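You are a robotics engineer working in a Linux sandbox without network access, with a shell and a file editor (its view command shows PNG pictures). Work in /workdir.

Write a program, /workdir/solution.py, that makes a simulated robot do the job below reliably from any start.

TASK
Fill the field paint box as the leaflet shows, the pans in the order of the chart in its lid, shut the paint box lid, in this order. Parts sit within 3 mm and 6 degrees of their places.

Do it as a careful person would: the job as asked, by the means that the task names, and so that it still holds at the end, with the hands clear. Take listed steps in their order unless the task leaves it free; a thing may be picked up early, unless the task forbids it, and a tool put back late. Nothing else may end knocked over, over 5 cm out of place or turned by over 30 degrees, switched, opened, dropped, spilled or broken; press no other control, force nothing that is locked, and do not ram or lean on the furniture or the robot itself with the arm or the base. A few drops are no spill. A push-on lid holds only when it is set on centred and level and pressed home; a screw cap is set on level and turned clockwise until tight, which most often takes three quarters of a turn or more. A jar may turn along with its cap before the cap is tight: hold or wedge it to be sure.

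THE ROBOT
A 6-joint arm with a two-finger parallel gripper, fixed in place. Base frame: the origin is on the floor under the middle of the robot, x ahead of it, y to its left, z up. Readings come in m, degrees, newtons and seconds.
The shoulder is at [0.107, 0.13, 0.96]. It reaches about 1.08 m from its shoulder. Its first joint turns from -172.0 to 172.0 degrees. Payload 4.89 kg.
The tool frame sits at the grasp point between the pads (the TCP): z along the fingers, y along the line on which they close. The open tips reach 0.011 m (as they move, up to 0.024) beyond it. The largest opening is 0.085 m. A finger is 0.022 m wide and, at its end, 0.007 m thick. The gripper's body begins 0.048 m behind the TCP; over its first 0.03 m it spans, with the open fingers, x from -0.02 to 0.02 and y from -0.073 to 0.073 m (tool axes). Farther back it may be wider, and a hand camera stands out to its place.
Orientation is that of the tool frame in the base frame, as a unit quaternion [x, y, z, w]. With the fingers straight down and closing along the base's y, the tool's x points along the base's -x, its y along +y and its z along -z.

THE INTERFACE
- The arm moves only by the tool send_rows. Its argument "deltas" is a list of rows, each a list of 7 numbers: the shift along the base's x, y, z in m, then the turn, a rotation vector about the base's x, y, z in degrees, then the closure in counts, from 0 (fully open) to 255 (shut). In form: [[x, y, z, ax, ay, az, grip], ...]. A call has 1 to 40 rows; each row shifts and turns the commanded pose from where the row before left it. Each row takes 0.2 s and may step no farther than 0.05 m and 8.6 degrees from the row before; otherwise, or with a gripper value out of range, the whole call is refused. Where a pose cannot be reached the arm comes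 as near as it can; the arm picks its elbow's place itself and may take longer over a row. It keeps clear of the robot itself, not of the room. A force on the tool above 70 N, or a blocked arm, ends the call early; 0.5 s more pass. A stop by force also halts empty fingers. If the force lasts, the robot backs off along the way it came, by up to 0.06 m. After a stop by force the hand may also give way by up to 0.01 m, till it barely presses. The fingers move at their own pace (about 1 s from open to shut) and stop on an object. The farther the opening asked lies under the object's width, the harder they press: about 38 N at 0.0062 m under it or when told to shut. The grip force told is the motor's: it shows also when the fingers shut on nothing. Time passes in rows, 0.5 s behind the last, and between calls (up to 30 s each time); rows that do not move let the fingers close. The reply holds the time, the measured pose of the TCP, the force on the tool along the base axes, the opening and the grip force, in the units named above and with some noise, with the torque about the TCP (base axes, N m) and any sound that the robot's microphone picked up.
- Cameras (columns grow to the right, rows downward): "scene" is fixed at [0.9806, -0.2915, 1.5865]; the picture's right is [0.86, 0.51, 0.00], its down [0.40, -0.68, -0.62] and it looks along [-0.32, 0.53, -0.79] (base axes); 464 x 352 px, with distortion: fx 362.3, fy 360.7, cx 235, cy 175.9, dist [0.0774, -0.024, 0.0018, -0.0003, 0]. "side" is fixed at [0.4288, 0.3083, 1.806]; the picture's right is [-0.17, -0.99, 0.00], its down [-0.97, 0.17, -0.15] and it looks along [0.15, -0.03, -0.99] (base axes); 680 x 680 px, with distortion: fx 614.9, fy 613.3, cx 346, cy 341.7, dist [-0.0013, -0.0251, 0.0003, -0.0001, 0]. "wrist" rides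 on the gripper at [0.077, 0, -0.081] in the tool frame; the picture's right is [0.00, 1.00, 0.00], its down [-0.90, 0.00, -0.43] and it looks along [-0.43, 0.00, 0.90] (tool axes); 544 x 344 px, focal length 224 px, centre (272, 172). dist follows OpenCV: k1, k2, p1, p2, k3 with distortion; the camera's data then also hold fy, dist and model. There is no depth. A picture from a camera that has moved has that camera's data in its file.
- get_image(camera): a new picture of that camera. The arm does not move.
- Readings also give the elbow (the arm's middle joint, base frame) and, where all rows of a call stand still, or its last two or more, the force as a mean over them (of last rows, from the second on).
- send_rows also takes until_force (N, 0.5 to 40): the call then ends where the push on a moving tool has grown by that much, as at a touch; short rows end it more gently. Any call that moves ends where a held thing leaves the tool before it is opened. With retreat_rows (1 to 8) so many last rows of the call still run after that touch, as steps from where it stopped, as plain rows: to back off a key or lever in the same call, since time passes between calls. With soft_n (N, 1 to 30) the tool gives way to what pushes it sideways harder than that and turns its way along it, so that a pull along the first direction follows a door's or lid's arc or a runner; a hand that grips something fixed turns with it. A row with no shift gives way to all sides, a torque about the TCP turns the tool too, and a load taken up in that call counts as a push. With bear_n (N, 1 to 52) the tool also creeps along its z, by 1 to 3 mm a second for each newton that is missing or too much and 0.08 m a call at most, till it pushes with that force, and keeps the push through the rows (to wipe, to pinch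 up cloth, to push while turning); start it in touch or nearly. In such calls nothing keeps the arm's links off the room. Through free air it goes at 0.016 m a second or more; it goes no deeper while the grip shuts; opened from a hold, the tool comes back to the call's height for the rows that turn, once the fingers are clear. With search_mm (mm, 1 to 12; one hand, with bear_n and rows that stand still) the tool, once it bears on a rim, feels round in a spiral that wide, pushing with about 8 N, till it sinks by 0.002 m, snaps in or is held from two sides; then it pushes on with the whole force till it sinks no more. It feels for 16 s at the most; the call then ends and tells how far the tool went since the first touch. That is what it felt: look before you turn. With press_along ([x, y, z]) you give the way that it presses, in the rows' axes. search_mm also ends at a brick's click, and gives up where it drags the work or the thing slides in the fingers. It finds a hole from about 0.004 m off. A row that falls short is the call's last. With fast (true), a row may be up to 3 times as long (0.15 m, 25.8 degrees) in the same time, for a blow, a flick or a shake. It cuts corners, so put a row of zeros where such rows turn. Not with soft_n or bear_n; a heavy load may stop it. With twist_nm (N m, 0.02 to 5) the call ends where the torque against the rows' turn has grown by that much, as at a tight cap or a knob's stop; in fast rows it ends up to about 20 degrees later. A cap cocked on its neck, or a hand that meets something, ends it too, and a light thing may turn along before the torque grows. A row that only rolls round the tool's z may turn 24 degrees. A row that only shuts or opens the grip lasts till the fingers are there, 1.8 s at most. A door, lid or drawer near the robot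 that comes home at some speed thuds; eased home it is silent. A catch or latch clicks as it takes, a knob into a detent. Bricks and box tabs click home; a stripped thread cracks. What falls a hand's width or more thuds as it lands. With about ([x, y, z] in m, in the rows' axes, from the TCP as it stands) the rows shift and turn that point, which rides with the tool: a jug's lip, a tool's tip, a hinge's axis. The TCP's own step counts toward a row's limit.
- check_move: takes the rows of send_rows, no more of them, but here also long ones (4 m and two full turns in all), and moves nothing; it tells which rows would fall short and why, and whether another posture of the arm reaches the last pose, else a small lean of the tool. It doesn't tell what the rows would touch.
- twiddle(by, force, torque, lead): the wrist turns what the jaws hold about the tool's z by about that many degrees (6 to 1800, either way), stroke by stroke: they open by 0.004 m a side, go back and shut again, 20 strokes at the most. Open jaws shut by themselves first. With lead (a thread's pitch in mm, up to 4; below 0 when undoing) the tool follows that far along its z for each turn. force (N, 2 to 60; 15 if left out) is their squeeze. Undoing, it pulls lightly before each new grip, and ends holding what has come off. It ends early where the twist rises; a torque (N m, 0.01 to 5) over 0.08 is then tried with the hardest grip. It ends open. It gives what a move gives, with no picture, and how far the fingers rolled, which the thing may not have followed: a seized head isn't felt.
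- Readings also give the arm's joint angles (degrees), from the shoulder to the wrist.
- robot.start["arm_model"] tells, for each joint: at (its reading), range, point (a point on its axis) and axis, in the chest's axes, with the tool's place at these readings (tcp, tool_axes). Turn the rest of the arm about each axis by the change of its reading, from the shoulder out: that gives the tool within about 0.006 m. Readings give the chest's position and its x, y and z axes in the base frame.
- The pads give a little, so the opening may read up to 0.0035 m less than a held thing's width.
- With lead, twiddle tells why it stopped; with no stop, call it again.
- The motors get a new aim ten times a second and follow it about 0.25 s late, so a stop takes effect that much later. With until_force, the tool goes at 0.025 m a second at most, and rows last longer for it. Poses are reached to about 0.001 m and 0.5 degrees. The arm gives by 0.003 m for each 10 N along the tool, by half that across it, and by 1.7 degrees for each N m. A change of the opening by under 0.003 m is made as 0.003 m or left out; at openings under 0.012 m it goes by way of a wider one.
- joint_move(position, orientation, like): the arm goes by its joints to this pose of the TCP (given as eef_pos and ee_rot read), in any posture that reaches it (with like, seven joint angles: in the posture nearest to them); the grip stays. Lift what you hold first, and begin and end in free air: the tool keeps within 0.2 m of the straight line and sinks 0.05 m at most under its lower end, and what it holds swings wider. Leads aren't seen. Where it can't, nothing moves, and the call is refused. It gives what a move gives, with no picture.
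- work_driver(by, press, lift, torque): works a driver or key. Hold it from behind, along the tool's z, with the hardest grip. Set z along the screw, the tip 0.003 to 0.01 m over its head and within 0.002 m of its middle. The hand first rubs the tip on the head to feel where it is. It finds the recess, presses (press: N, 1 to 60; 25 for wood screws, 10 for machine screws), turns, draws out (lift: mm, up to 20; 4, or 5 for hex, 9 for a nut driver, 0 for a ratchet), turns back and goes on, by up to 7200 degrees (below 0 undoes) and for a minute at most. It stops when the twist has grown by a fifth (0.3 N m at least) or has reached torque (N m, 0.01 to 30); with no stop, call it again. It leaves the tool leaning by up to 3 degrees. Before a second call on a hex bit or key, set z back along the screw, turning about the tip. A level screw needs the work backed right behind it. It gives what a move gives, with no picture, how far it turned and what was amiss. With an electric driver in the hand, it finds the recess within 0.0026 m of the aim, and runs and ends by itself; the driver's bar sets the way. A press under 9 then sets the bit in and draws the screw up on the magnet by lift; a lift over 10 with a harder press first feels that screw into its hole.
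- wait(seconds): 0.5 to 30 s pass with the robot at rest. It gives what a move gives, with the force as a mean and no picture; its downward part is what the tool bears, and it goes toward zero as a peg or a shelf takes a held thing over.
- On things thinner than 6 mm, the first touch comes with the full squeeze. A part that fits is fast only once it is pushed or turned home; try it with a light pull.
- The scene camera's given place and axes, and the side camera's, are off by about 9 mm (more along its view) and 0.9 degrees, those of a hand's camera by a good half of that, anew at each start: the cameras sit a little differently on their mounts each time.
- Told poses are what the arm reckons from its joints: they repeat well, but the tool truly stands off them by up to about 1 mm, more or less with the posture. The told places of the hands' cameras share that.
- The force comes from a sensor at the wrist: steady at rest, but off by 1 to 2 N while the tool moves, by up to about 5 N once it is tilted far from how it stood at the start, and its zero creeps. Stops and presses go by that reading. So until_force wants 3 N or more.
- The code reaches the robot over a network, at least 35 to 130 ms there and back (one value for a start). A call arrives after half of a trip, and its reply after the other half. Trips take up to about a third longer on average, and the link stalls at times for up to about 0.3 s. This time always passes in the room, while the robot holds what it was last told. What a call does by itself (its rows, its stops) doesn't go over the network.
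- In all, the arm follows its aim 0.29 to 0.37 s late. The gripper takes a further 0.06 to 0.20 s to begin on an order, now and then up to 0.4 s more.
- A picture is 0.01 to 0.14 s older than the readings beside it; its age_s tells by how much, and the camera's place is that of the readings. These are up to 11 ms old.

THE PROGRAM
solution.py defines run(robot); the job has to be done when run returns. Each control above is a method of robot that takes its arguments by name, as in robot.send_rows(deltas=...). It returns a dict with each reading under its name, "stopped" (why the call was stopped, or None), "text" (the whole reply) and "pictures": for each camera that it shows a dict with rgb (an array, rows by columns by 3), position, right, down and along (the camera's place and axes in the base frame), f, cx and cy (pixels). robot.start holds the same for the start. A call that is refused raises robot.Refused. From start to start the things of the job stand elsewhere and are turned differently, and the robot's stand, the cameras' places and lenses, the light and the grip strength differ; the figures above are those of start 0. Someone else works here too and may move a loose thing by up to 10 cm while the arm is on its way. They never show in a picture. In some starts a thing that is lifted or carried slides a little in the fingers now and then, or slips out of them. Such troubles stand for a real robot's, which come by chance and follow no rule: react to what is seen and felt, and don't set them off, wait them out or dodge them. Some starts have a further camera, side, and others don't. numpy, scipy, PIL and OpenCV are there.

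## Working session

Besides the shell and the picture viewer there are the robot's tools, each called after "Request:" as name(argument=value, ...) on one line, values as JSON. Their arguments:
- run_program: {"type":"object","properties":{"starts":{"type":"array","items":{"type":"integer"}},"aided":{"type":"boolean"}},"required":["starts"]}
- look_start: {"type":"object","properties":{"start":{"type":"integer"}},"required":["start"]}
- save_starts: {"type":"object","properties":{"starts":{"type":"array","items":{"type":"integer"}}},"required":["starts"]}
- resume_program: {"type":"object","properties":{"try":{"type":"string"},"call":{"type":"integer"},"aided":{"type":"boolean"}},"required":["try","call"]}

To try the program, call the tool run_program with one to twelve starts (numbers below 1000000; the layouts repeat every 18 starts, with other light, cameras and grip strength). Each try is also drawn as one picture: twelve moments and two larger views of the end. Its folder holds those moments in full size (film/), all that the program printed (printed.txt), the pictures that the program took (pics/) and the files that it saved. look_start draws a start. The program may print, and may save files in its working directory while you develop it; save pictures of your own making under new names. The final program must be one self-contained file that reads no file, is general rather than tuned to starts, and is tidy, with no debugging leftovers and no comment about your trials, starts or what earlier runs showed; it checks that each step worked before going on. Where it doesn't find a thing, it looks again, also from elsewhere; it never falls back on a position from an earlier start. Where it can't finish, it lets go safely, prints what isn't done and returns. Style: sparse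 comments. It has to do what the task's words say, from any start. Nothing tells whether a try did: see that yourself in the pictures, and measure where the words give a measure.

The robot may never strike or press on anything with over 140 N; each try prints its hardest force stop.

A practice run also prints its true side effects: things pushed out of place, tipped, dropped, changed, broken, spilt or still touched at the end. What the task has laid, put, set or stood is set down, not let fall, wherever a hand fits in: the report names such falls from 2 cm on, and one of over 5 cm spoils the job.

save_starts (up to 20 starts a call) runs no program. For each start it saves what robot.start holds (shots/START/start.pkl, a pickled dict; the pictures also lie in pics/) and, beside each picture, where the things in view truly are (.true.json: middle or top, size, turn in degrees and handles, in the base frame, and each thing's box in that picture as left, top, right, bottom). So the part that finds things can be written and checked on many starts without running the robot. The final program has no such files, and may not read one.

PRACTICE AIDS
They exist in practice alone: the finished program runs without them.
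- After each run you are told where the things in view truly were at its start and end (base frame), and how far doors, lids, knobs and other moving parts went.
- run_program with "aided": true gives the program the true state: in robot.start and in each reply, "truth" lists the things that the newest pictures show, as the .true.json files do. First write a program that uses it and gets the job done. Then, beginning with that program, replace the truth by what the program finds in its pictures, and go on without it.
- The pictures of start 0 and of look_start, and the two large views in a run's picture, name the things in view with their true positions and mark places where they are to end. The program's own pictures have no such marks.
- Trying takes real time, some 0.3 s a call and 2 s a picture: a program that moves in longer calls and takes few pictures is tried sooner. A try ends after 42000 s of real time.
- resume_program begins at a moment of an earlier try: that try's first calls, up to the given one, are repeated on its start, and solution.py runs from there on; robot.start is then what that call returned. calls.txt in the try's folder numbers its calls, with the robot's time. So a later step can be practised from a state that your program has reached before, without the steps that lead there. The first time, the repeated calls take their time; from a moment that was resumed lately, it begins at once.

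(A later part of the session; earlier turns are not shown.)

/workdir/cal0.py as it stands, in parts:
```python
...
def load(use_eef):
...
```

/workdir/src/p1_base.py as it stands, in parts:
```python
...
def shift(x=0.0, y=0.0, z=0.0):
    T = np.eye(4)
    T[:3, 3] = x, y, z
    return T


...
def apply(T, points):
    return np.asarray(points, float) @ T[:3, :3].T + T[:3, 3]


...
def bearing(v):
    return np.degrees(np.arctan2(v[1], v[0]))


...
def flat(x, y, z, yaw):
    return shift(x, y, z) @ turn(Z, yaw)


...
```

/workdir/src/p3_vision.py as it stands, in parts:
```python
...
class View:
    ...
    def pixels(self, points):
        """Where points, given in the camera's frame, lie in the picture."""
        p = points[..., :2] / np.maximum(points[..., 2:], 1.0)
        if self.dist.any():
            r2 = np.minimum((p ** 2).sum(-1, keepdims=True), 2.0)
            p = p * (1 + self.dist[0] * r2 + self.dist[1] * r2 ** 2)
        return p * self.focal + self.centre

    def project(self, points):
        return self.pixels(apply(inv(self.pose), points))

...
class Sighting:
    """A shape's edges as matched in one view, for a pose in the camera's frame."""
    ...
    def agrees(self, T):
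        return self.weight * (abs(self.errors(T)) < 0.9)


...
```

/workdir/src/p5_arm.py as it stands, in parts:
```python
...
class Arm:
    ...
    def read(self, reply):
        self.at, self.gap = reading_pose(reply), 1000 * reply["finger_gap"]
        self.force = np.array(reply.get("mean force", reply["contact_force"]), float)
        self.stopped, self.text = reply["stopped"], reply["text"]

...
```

```bash
cd /workdir && cat dev.py tr.py sheet.py cal1.py; cat solution.py
```

```text
import glob,os,pickle,json,re
for f in sorted(glob.glob('/workdir/src/p*.py')): exec(compile(open(f).read(),f,'exec'))
np.set_printoptions(precision=2,suppress=True,linewidth=160)
def wrist_view(pic,rig,gap=85.1,nominal=None):
    v=View(pic,rig,gap); return v.held_by(v.told@inv(NOMINAL))
_s=pickle.load(open('/workdir/shots/0/start.pkl','rb'))
a=np.radians(25.5)
NOMINAL=frame(CAMERA_AT,Y,[-np.cos(a),0,-np.sin(a)],[-np.sin(a),0,np.cos(a)])
def draw(view,shape,T,img,sc,col=(0,255,0),blocks=()):
    s=Sighting(view,shape,inv(view.pose)@T,2,blocks); Tc=inv(view.pose)@T
    for u,ok in zip(view.pixels(apply(Tc,s.points)),s.agrees(Tc)):
        cv2.circle(img,tuple(np.int32((u+0.5)*sc)),1,col if ok>0.3 else (0,0,255),-1)
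import json,glob,numpy as np
def truth(i):
    out=[]
    for f in sorted(glob.glob(f'shots/{i}/pics/*.true.json')):
        for t in json.load(open(f))['things']:
            if not any(t['name']==o['name'] and t['centre']==o['centre'] for o in out): out.append(t)
    return out
import sys,pickle,cv2,numpy as np
def load(f):
    if f.endswith('.pkl'):
        o=pickle.load(open(f,'rb')); return list(o['pictures'].values())[0]['rgb'][:,:,::-1]
    return cv2.imread(f)
if __name__=='__main__':
    out,n,sc=sys.argv[1],int(sys.argv[2]),float(sys.argv[3])
    l=[]
    for f in sys.argv[4:]:
        im=cv2.resize(load(f),None,fx=sc,fy=sc,interpolation=cv2.INTER_CUBIC if sc>1 else cv2.INTER_AREA)
        if l: im=cv2.resize(im,l[0].shape[1::-1])
        cv2.putText(im,f.split('/')[-1][:-4],(3,14),0,0.5,(0,255,255),1); l.append(im)
    while len(l)%n: l.append(np.zeros_like(l[0]))
    cv2.imwrite(out,np.vstack([np.hstack(l[i:i+n]) for i in range(0,len(l),n)]))
from cal0 import *
import scipy.sparse as sp
rig,V=load(1)
rig.mount=twist([-5.37,-4.71,3.75,-.2,-.15,.63])
B=[V[n] for n in V if n[0]=='b' or n in('l0','l3')];Hs=[V[n] for n in V if n[0]=='h' or n in ('l0','l1','l2','l4')]
AV=list(V.values())
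F=finger_shape(85.1)
items=[(v,BOX) for v in B]+[(v,LID) for v in B]+[(v,HOLDER) for v in Hs]
def place(x):
    M=inv(twist(x[:6]));b=flat(*x[6:10]);l=b@lid_pose(115+x[10]);h=H0@flat(*x[11:15])
    return [M@inv(v.pose)@T for vs,T in ((B,b),(B,l),(Hs,h)) for v in vs]
x,ag=align(place,items,[5,5,5,1,1,1,5,5,5,1,3,5,5,5,1],(3,2,2))
def ids(s):
    d=np.r_[True,(abs(np.diff(np.c_[s.along,s.out],axis=0)).sum(1)>1e-6)|(norm(np.cross(np.diff(s.points,axis=0),s.along[1:]),axis=1)>1e-3)|(norm(np.diff(s.points,axis=0),axis=1)>9)]
    return np.cumsum(d)-1
shapes=[BOX,LID,HOLDER];base={};n=15+3+6*len(AV);key={}
eid={}
for s in shapes:
    e=[]
    for p,a,o in zip(s.points,s.along,s.out):
        ax=int(abs(o).argmax());k=(shapes.index(s),'xyz'[ax],round(p[ax],2),round(p[2],1))
        kz=(shapes.index(s),'z',round(p[2],1))
        e.append((key.setdefault(k,len(key)),key.setdefault(kz,len(key)),ax))
    eid[id(s)]=np.array(e)
N=n+len(key)+1
z=np.zeros(N);z[:15]=x
S=[Sighting(it[0],it[1],T,2) for it,T in zip(items,place(x))]
idx=[np.array([np.argmin(norm(it[1].points-p,axis=1)) for p in s.points],int) for s,it in zip(S,items)]
def res(z):
    out=[]
    for s,it,T,ix in zip(S,items,place(z[:15]),idx):
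        e=eid[id(it[1])][ix];P=s.points.copy();k=np.arange(len(P))
        P[k,e[:,2]]+=z[n+e[:,0]];P[:,2]+=z[n+e[:,1]]
        j=18+6*AV.index(it[0]);c=apply(twist(z[j:j+6])@T,P)
        u=c[:,:2]/c[:,2:]*(it[0].focal+z[15])+it[0].centre+z[16:18]
        out.append(((u-s.target)*s.normal).sum(1)+z[-1]*it[1].signed[ix])
    return np.concatenate(out)
r=res(z);J=np.column_stack([(res(z+1e-3*d)-r)/1e-3 for d in np.eye(N)])
sl=np.r_[[5,5,5,1,1,1,5,5,5,1,3,5,5,5,1],[3,3,3],np.tile([.15,.15,.15,.03,.03,.03],len(AV)),np.ones(len(key))*0.5,0.5]
W=np.concatenate([s.weight for s in S]);st=np.zeros(N)
for sc in (1,.7,.5,.3,.25,.25,.25):
    w=W/(1+((r+J@st)/sc)**2)/sc**2/8
    st=-np.linalg.solve((J.T*w)@J+np.diag(sl**-2.),(J.T*w)@r+np.r_[np.zeros(15),z[15:]]/sl**2)
z+=st;print(z[:18],'bias',z[-1],'med',np.median(abs(res(z))))
print('mount',(rig.mount@twist(z[:6]))[:3,3],rotvec(rig.mount@twist(z[:6])))
print('views',z[18:n].reshape(-1,6).std(0))
for i in range(3):
    for ax in 'xyz': print(i,ax,' '.join('%s->%.2f'%(k[2],k[2]+z[n+j]) for k,j in sorted(key.items(),key=lambda t:str(t[0][:2])+'%08.2f'%(t[0][2]+500)) if k[0]==i and k[1]==ax))
rig.mount=rig.mount@twist(z[:6])
for v in AV: v.centre=v.centre+z[16:18]; v.focal=v.focal+z[15]
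C=[v for v in AV]
y,ag=align(lambda y:[inv(NOMINAL@rig.mount)@shift(*y)]*len(C),[(v,F,(),False) for v in C],[3,3,3],(4,2,2));print('finger offset',y,share(ag))
for g,gap in((80,58.3),(160,32.3),(200,18.5)):
    v=wrist_view(pickle.load(open(f'runs/003_start0/g{g}.pkl','rb'))['pictures']['wrist'],rig,gap);v.centre=v.centre+z[16:18]; v.focal=v.focal+z[15]
    y,ag=align(lambda y:[inv(NOMINAL@rig.mount)@shift(*y)],[(v,finger_shape(gap),(),False)],[3,3,3],(4,2,2));print('finger offset',y,share(ag))
out=[]
rig.mount=rig.mount
for n,sh,T in (('b2',BOX,flat(*z[6:10])),('b12',BOX,flat(*z[6:10])),('h2',HOLDER,H0@flat(*z[11:15])),('h5',HOLDER,H0@flat(*z[11:15]))):
    v=V[n];im=cv2.resize(v.rgb[:,:,::-1],None,fx=2.4,fy=2.4,interpolation=cv2.INTER_CUBIC);im[cv2.resize(v.blind,im.shape[1::-1])>0]//=2
    im[cv2.resize(v.blind,im.shape[1::-1])>0]+=np.uint8([40,0,0])
    draw(v,sh,T,im,2.4);out.append(im[100:800,200:1100])
cv2.imwrite('v/a.png',np.vstack([np.hstack(out[:2]),np.hstack(out[2:])]))
import numpy as np, cv2, pickle, time
from scipy.spatial.transform import Rotation as Rot
DOWN=np.array([[-1.,0,0],[0,1,0],[0,0,-1]])
def rz(a): return Rot.from_euler('z',a,degrees=True).as_matrix()
def rx(a): return Rot.from_euler('x',a,degrees=True).as_matrix()
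def ry(a): return Rot.from_euler('y',a,degrees=True).as_matrix()
class Arm:
    def __init__(s,robot):
        s.r=robot; s.last=robot.start; s.grip=0; s.n=0
        s.p=np.array(robot.start['eef_pos']); s.R=Rot.from_quat(robot.start['ee_rot']).as_matrix()
    def read(s,o):
        s.last=o; s.p=np.array(o['eef_pos']); s.R=Rot.from_quat(o['ee_rot']).as_matrix(); return o
    def go(s,p,R=None,step=0.04,turn=8,grip=None,still=0,**kw):
        if grip is not None: s.grip=grip
        R=s.R if R is None else R
        d=np.array(p)-s.p; w=Rot.from_matrix(R@s.R.T).as_rotvec(degrees=True)
        n=int(max(1,np.ceil(np.linalg.norm(d)/step),np.ceil(np.linalg.norm(w)/turn)))
        rows=[[*(d/n),*(w/n),s.grip]]*n+[[0,0,0,0,0,0,s.grip]]*still
        rows=[[float(v) for v in r[:6]]+[int(r[6])] for r in rows]
        for i in range(0,len(rows),40):
            o=s.read(s.r.send_rows(deltas=rows[i:i+40],**kw))
            if o['stopped']: break
        e=s.p-p
        print('go',np.round(p,4),'err mm',np.round(e*1000,1),'rot',np.round(Rot.from_matrix(s.R@R.T).as_rotvec(degrees=True),2),'t',o['time'],o['stopped'],list(o.get('pictures',{})),o['joint angles'],o['finger_gap'],o['contact_force'])
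        return o
    def shot(s,name,cam='wrist'):
        o=s.r.get_image(camera=cam); p=o['pictures'][cam]
        pickle.dump({k:v for k,v in o.items()},open(f'{name}.pkl','wb'))
        return p
def run(robot):
    a=Arm(robot)
    c=robot.start['pictures']['scene']
    P=c['position']+0.36*c['along']+0.07*c['down']
    a.go([0.75,-0.1,1.25],still=1)
    z=np.array(c['down']); y=np.array(c['right']); x=np.cross(y,z)
    R=np.stack([x,y,z],1)
    print(R)
    a.go(P,R,still=2); a.shot('f0','scene')
    a.go(P,R,grip=160,still=6); a.shot('f160','scene')
    a.go(P,R@rz(-90),still=2); a.shot('s160','scene')
    a.go(P,R@rz(-180),still=2); a.shot('b160','scene')
    print(a.p,a.R)
```

View /workdir/start0/pics/000_side.png

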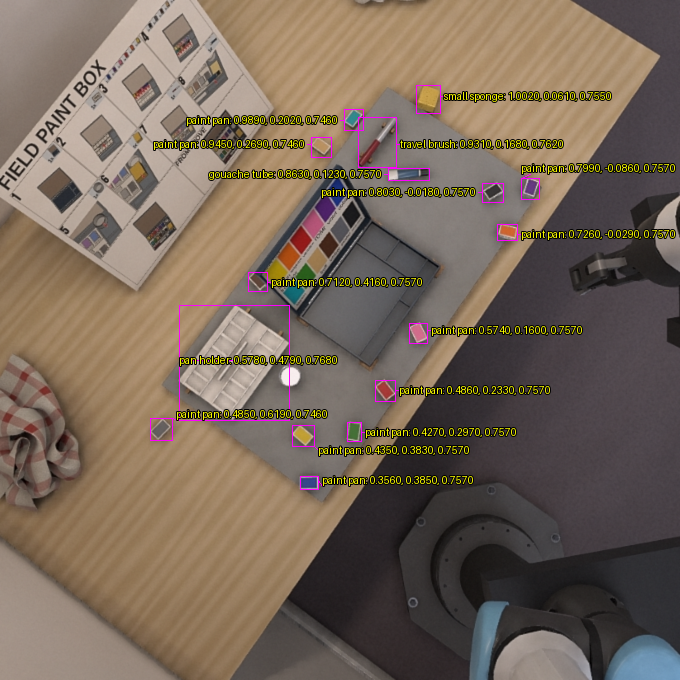

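View /workdir/v/scenes.png

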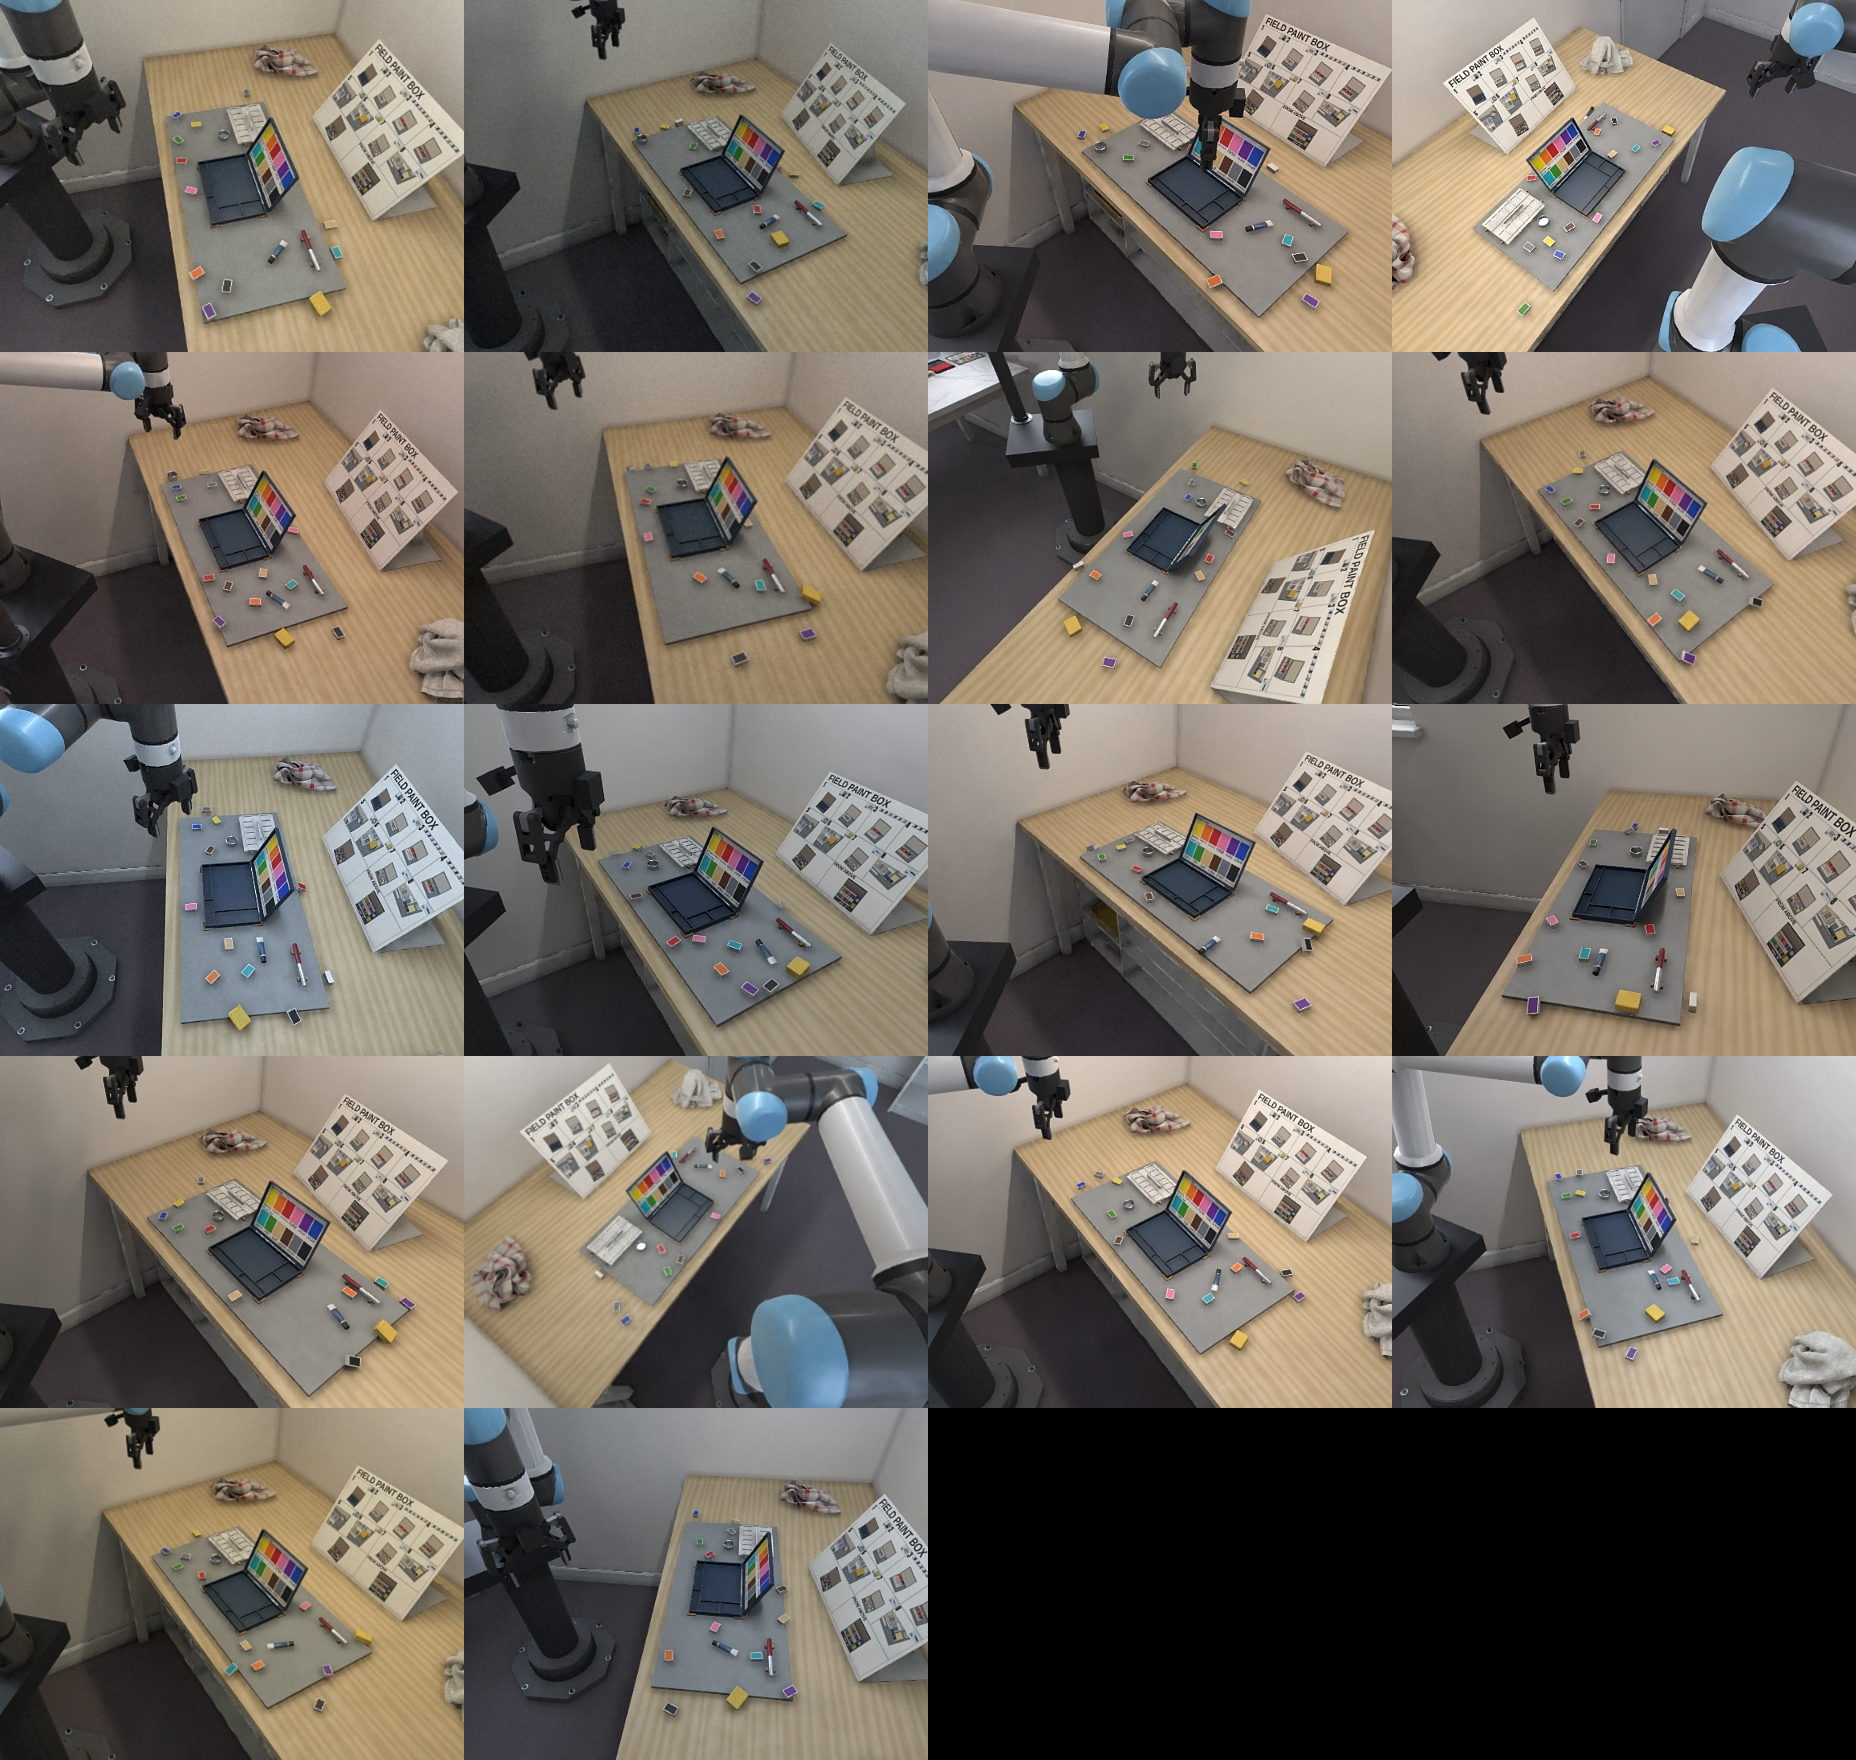

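```bash
cd /workdir && cat cal0.py; python -c "
import pickle
s=pickle.load(open('shots/2/start.pkl','rb'))
print({k:(v if k not in('pictures','arm_model','text') else '...') for k,v in s.items()})
print(s['arm_model']); print({k:{a:b for a,b in v.items() if a!='rgb'} for k,v in s['pictures'].items()})
"; cat shots/2/pics/*scene.true.json | head -c 2500; ls runs/004_start0 runs/002_start0
```

```text
from dev import *
import sys
L=[l for l in open('runs/004_start0/printed.txt') if l.startswith('go')]
seq=[None]+['b%d'%i for i in range(10)]+[None]+['b%d'%i for i in range(10,16)]+[None]+['h%d'%i for i in range(7)]+['l0','l1','l2','l3',None,'h7','h8','h9',None,'l4','l5',None,None,None,'t0','t1','t2']
def load(use_eef):
    rig=Rig();V={}
    rig.work=flat(578,479,751.5,-45)@shift(235.4,-119.9,0)
    he=np.load('he0.npy');rig.mount=twist(np.r_[he[:3]*1000,np.degrees(he[3:6])])
    for l,n in zip(L,seq):
        if n is None: continue
        a=re.findall(r'\[([^\]]*)\]',l);p=np.array(a[0].split(),float)*1000+np.array(a[1].split(),float)
        v=View(pickle.load(open(f'runs/004_start0/{n}.pkl','rb'))['pictures']['wrist'],rig,85.1)
        tool=v.told@inv(NOMINAL); v.delta=p-tool[:3,3]
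        if use_eef: tool[:3,3]=p; v.told=tool@NOMINAL
        V[n]=v.held_by(tool)
    return rig,V
H0=shift(-235.1,119.9,8.2)
if __name__=='__main__':
  for use in (0,1):
    rig,V=load(use)
    B=[V[n] for n in V if n[0]=='b' or n in('l0','l3')];Hs=[V[n] for n in V if n[0]=='h' or n in ('l0','l1','l2','l4')]
    items=[(v,BOX) for v in B]+[(v,LID) for v in B]+[(v,HOLDER) for v in Hs]
    def place(x):
        M=inv(twist(x[:6]));b=flat(*x[6:10]);l=b@lid_pose(115+x[10]);h=H0@flat(*x[11:15])
        return [M@inv(v.pose)@T for vs,T in ((B,b),(B,l),(Hs,h)) for v in vs]
    x,ag=align(place,items,[5,5,5,1,1,1,5,5,5,1,3,5,5,5,1],(3,2,2))
    print(use,x,share(ag[:len(B)]),share(ag[len(B):2*len(B)]),share(ag[2*len(B):]))
    rig.mount=rig.mount@twist(x[:6]);print('mount',rig.mount[:3,3],rotvec(rig.mount))
    h=H0@flat(*x[11:15]);print('holder base',(rig.work@h)[:3,3])
    for n in V:
        if V[n] in Hs:
            y,_=align(lambda y:[inv(V[n].pose)@h@flat(*y)],[(V[n],HOLDER)],[3,3,3,1],(2,2));print(n,y,V[n].delta)
  print({n:V[n].delta for n in ['b0','b2','b7','b11','b15','t0','t2']})
{'stopped': None, 'text': '...', 'time': 0.0, 'eef_pos': [0.5252, 0.1961, 1.0674], 'ee_rot': [0.0, 1.0, 0.0, 0.0], 'contact_force': [0.0, 0.0, 0.0], 'ft_torque': [0.0, 0.0, 0.0], 'finger_gap': 0.0853, 'finger_force': 0.1, 'joint angles': [7.5, 0.3, 0.0, 100.8, 101.1, 90.0, 7.4], 'elbow': [0.0609, 0.0071, 1.3849], 'chest position': [0.0, -0.0, 0.9602], 'chest axes': [[1.0, 0.0, 0.0], [0.0, 1.0, 0.0], [0.0, 0.0, 1.0]], 'pictures': '...', 'arm_model': '...'}
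{'at': [7.46, 0.26, 0.0, 100.85, 101.11, 90.01, 7.45], 'range': [[-170.0, 170.0], [-95.0, 112.0], [0.0, 0.0], [2.0, 164.0], [-66.0, 273.0], [-170.0, 170.0], [-175.0, 175.0]], 'point': [[0.06, 0.0, 0.0], [0.0421, 0.1368, 0.0], [0.0421, 0.1368, 0.0], [0.061, 0.0072, 0.425], [0.4424, 0.0571, 0.3495], [0.426, 0.1831, 0.3495], [0.5251, 0.196, 0.2495]], 'axis': [[0.0, 0.0, 1.0], [-0.1298, 0.9915, 0.0], [0.0, 0.0, 0.0], [-0.1298, 0.9915, 0.0], [0.1298, -0.9915, 0.0], [-0.9915, -0.1298, 0.0], [0.0, -0.0001, -1.0]], 'slides': [False, False, False, False, False, False, False], 'tcp': [0.5251, 0.196, 0.1074], 'tool_axes': [[-1.0, -0.0002, 0.0], [-0.0002, 1.0, -0.0001], [0.0, -0.0001, -1.0]]}
{'scene': {'position': array([ 0.4819, -0.3678,  1.558 ]), 'right': array([0.9967, 0.0807, 0.    ]), 'down': array([ 0.0577, -0.7123, -0.6995]), 'along': array([-0.0565,  0.6973, -0.7146]), 'f': 399.6, 'cx': 235.0, 'cy': 175.9, 'fy': 397.9, 'dist': array([ 0.0774, -0.024 ,  0.0018, -0.0003,  0.    ]), 'model': 'radial', 'age_s': 0.079}, 'wrist': {'position': array([0.4483, 0.1968, 1.1484]), 'right': array([-1.4e-03,  1.0e+00,  6.0e-04]), 'down': array([0.9029, 0.001 , 0.43  ]), 'along': array([ 0.43  ,  0.0011, -0.9029]), 'f': 223.9, 'cx': 272.0, 'cy': 172.0, 'age_s': 0.013}, 'side': {'position': array([0.3654, 0.3879, 1.8946]), 'right': array([-0.8142, -0.5806,  0.    ]), 'down': array([-0.58  ,  0.8133, -0.0466]), 'along': array([ 0.027 , -0.0379, -0.9989]), 'f': 540.5, 'cx': 346.0, 'cy': 341.7, 'fy': 539.1, 'dist': array([-0.0013, -0.0251,  0.0003, -0.0001,  0.    ]), 'model': 'radial', 'age_s': 0.071}}
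{"time_s": 0.0, "things": [{"name": "pan holder", "centre": [0.436, 0.62, 0.768], "size": [0.162, 0.116, 0.018], "yaw": -45.0, "tilt": 0, "foot_top_z": [0.759, 0.777], "box": [212, 114, 269, 150]}, {"name": "paint pan", "centre": [0.226, 0.626, 0.746], "size": [0.02, 0.03, 0.012], "yaw": -150.0, "tilt": 0, "foot_top_z": [0.74, 0.752], "box": [172, 123, 181, 133]}, {"name": "paint pan", "centre": [0.569, 0.102, 0.752], "size": [0.02, 0.03, 0.012], "yaw": 112.0, "tilt": 23, "foot_top_z": [0.739, 0.765], "box": [278, 274, 295, 289]}, {"name": "paint pan", "centre": [0.506, 0.534, 0.757], "size": [0.02, 0.03, 0.012], "yaw": 164.0, "tilt": 0, "foot_top_z": [0.751, 0.763], "box": [258, 144, 263, 154]}, {"name": "paint pan", "centre": [0.573, 0.223, 0.757], "size": [0.02, 0.03, 0.012], "yaw": -87.0, "tilt": 0, "foot_top_z": [0.751, 0.763], "box": [281, 231, 295, 241]}, {"name": "paint pan", "centre": [0.771, 0.075, 0.746], "size": [0.02, 0.03, 0.012], "yaw": 55.0, "tilt": 0, "foot_top_z": [0.74, 0.752], "box": [373, 293, 391, 311]}, {"name": "paint pan", "centre": [0.164, 0.585, 0.746], "size": [0.02, 0.03, 0.012], "yaw": 176.0, "tilt": 0, "foot_top_z": [0.74, 0.752], "box": [149, 130, 159, 140]}, {"name": "paint pan", "centre": [0.742, 0.221, 0.757], "size": [0.02, 0.03, 0.012], "yaw": 157.0, "tilt": 0, "foot_top_z": [0.751, 0.763], "box": [353, 234, 366, 249]}, {"name": "paint pan", "centre": [0.325, 0.477, 0.757], "size": [0.02, 0.03, 0.012], "yaw": -90.0, "tilt": 0, "foot_top_z": [0.751, 0.763], "box": [195, 155, 206, 163]}, {"name": "paint pan", "centre": [0.741, 0.482, 0.746], "size": [0.02, 0.03, 0.012], "yaw": -138.0, "tilt": 180, "foot_top_z": [0.74, 0.752], "box": [338, 163, 352, 174]}, {"name": "paint pan", "centre": [0.363, 0.546, 0.757], "size": [0.02, 0.03, 0.012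], "yaw": 74.0, "tilt": 0, "foot_top_z": [0.751, 0.763], "box": [210, 139, 222, 149]}, {"name": "paint pan", "centre": [0.763, 0.175, 0.757], "size": [0.02, 0.03, 0.012], "yaw": 105.0, "tilt": 0, "foot_top_z": [0.751, 0.763], "box": [363, 252, 380, 265]}, {"name": "travel brush", "centre": [0.79, 0.309, 0.762], "size": [0.11, 0.011, 0.011], "yaw": -45.0, "tilt": 0, "foot_top_z": [0.756, 0.767], "box": [355, 198, 394, 228]}, {"name": "gouache tube", "centre": [0.681, 0.262, 0.757], "size": [0.071, 0.017, 0.014], "yaw": -156.0, "tilt": 3, "foot_top_z": [0.748, 0.765], "box": [317, 220, 345, 232]}, {"name": "small sponge", "centre": [0.812, 0.141, 0.748], "size": [0.034, 0.044, 0.017], "yaw": -runs/002_start0:
box.pkl
box2.pkl
brush.pkl
calls.txt
film
film.png
holder.pkl
holder2.pkl
leaf.pkl
leafM0.pkl
leafM1.pkl
leafM2.pkl
leafM3.pkl
leafT0.pkl
leafT1.pkl
leafT2.pkl
leafT3.pkl
over.pkl
pics
printed.txt
solution.py
up.pkl
up2.pkl
up3.pkl
up4.pkl
up5.pkl

runs/004_start0:
b0.pkl
b1.pkl
b10.pkl
b11.pkl
b12.pkl
b13.pkl
b14.pkl
b15.pkl
b2.pkl
b3.pkl
b4.pkl
b5.pkl
b6.pkl
b7.pkl
b8.pkl
b9.pkl
calls.txt
film
film.png
h0.pkl
h1.pkl
h2.pkl
h3.pkl
h4.pkl
h5.pkl
h6.pkl
h7.pkl
h8.pkl
h9.pkl
l0.pkl
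l1.pkl
l2.pkl
l3.pkl
l4.pkl
l5.pkl
pics
printed.txt
solution.py
t0.pkl
t1.pkl
t2.pkl
```

```bash
cd /workdir && df -h . | tail -1; ls runs/004_start0/pics | head -5; head -5 runs/004_start0/calls.txt; cat > dev.py <<'EOF'
import glob,os,pickle,json,re,sys,time
for f in sorted(glob.glob('/workdir/src/p*.py')): exec(compile(open(f).read(),f,'exec'))
np.set_printoptions(precision=2,suppress=True,linewidth=160)
def start(i): return pickle.load(open(f'/workdir/shots/{i}/start.pkl','rb'))
def truth(i):
    out=[]
    for f in sorted(glob.glob(f'/workdir/shots/{i%18}/pics/*.true.json')):
        for t in json.load(open(f))['things']:
            if not any(t['name']==o['name'] and t['centre']==o['centre'] for o in out): out.append(t)
    return out
def true_work(i):
    h=[t for t in truth(i) if t['name']=='pan holder'][0]
    return flat(1000*h['centre'][0],1000*h['centre'][1],751,h['yaw'])@shift(235.4,-119.9,0)
def big(view,sc): return cv2.resize(view.rgb[:,:,::-1],None,fx=sc,fy=sc,interpolation=cv2.INTER_CUBIC)
def draw(view,shape,T,img,sc,col=(0,255,0),blocks=(),fingers=True):
    Tc=inv(view.pose)@T; s=Sighting(view,shape,Tc,2,blocks,fingers)
    for u,ok in zip(view.pixels(apply(Tc,s.points)),s.agrees(Tc)):
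        cv2.circle(img,tuple(np.int32((u+0.5)*sc)),1,col if ok>0.3 else (0,0,255),-1)
def sheet(ims,n,out='/workdir/v/a.png'):
    ims=list(ims)
    while len(ims)%n: ims.append(np.zeros_like(ims[0]))
    cv2.imwrite(out,np.vstack([np.hstack(ims[i:i+n]) for i in range(0,len(ims),n)]))
def crop(view,centre,half=40,sc=3,img=None):
    u=view.project(centre); img=big(view,sc) if img is None else img
    return cv2.getRectSubPix(img,(2*half*sc,2*half*sc),tuple(map(float,(u+0.5)*sc)))
EOF
python - <<'EOF'
from dev import *
for i in range(18):
    s=start(i); c=s['pictures']['scene']; W=true_work(i)
    p=1000*(c['position']+c['along']*(0.76-c['position'][2])/c['along'][2])
    print(i,apply(inv(W),p).round(),W[:3,3].round(),round(bearing(W[:3,1])-bearing(W[:3,3]-[60,0,0])),s['eef_pos'],list(s['pictures']))
EOF
```

```text
/dev/vda        252G  1.6G   80G   2% /
000_scene.json
000_scene.png
000_side.json
000_side.png
000_wrist.json
1 2.5 s send_rows
2 4.8 s send_rows
3 4.9 s get_image
4 6.6 s send_rows
5 6.7 s get_image
0 [-33.  19.   9.] [660. 228. 751.] 24 [0.5472, -0.0323, 1.117] ['scene', 'wrist', 'side']
1 [-66. -45.   9.] [730. 298. 751.] 21 [0.3548, 0.4292, 1.0774] ['scene', 'wrist', 'side']
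2 [-100.  -40.    9.] [518. 369. 751.] 6 [0.5252, 0.1961, 1.0674] ['scene', 'wrist', 'side']
3 [ 99. -99.   9.] [660. 298. 751.] 19 [0.6141, -0.1925, 1.13] ['scene', 'wrist', 'side']
4 [-47.  24.   9.] [ 475. -483.  751.] 4 [0.5276, -0.2407, 1.0381] ['scene', 'wrist', 'side']
5 [-3. 36.  9.] [554. 404. 751.] 6 [0.1745, 0.4103, 1.042] ['scene', 'wrist', 'side']
6 [-20. -20.   9.] [660. 298. 751.] 19 [0.3106, 0.3991, 1.0568] ['scene', 'wrist', 'side']
7 [-47. -21.   9.] [695. 263. 751.] 23 [0.3281, 0.3562, 1.099] ['scene', 'wrist', 'side']
8 [-18.  21.   9.] [589. 440. 751.] 5 [0.5184, 0.334, 1.0671] ['scene', 'wrist', 'side']
9 [-78.  67.   9.] [624. 263. 751.] 20 [0.551, -0.1012, 1.0942] ['scene', 'wrist', 'side']
10 [-58. -22.   9.] [554. 404. 751.] 6 [0.2394, 0.3829, 1.1337] ['scene', 'wrist', 'side']
11 [-86.  34.   9.] [627. 245. 751.] -23 [0.5186, 0.242, 1.0521] ['scene', 'wrist', 'side']
12 [-113.   13.    9.] [589. 369. 751.] 10 [0.2379, 0.5499, 1.0848] ['scene', 'wrist', 'side']
13 [ -17. -109.    9.] [624. 263. 751.] 20 [0.544, 0.1152, 1.1322] ['scene', 'wrist', 'side']
14 [-67.  -3.   9.] [660. 298. 751.] 19 [0.3588, 0.3296, 1.123] ['scene', 'wrist', 'side']
15 [-26.  18.   9.] [483. 334. 751.] 7 [0.5107, 0.3309, 1.1192] ['scene', 'wrist', 'side']
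16 [-67.  26.   9.] [589. 369. 751.] 10 [0.253, 0.5459, 1.0842] ['scene', 'wrist', 'side']
17 [-36. -55.   9.] [624. 404. 751.] 9 [0.6094, -0.0336, 1.0899] ['scene', 'wrist', 'side']
```

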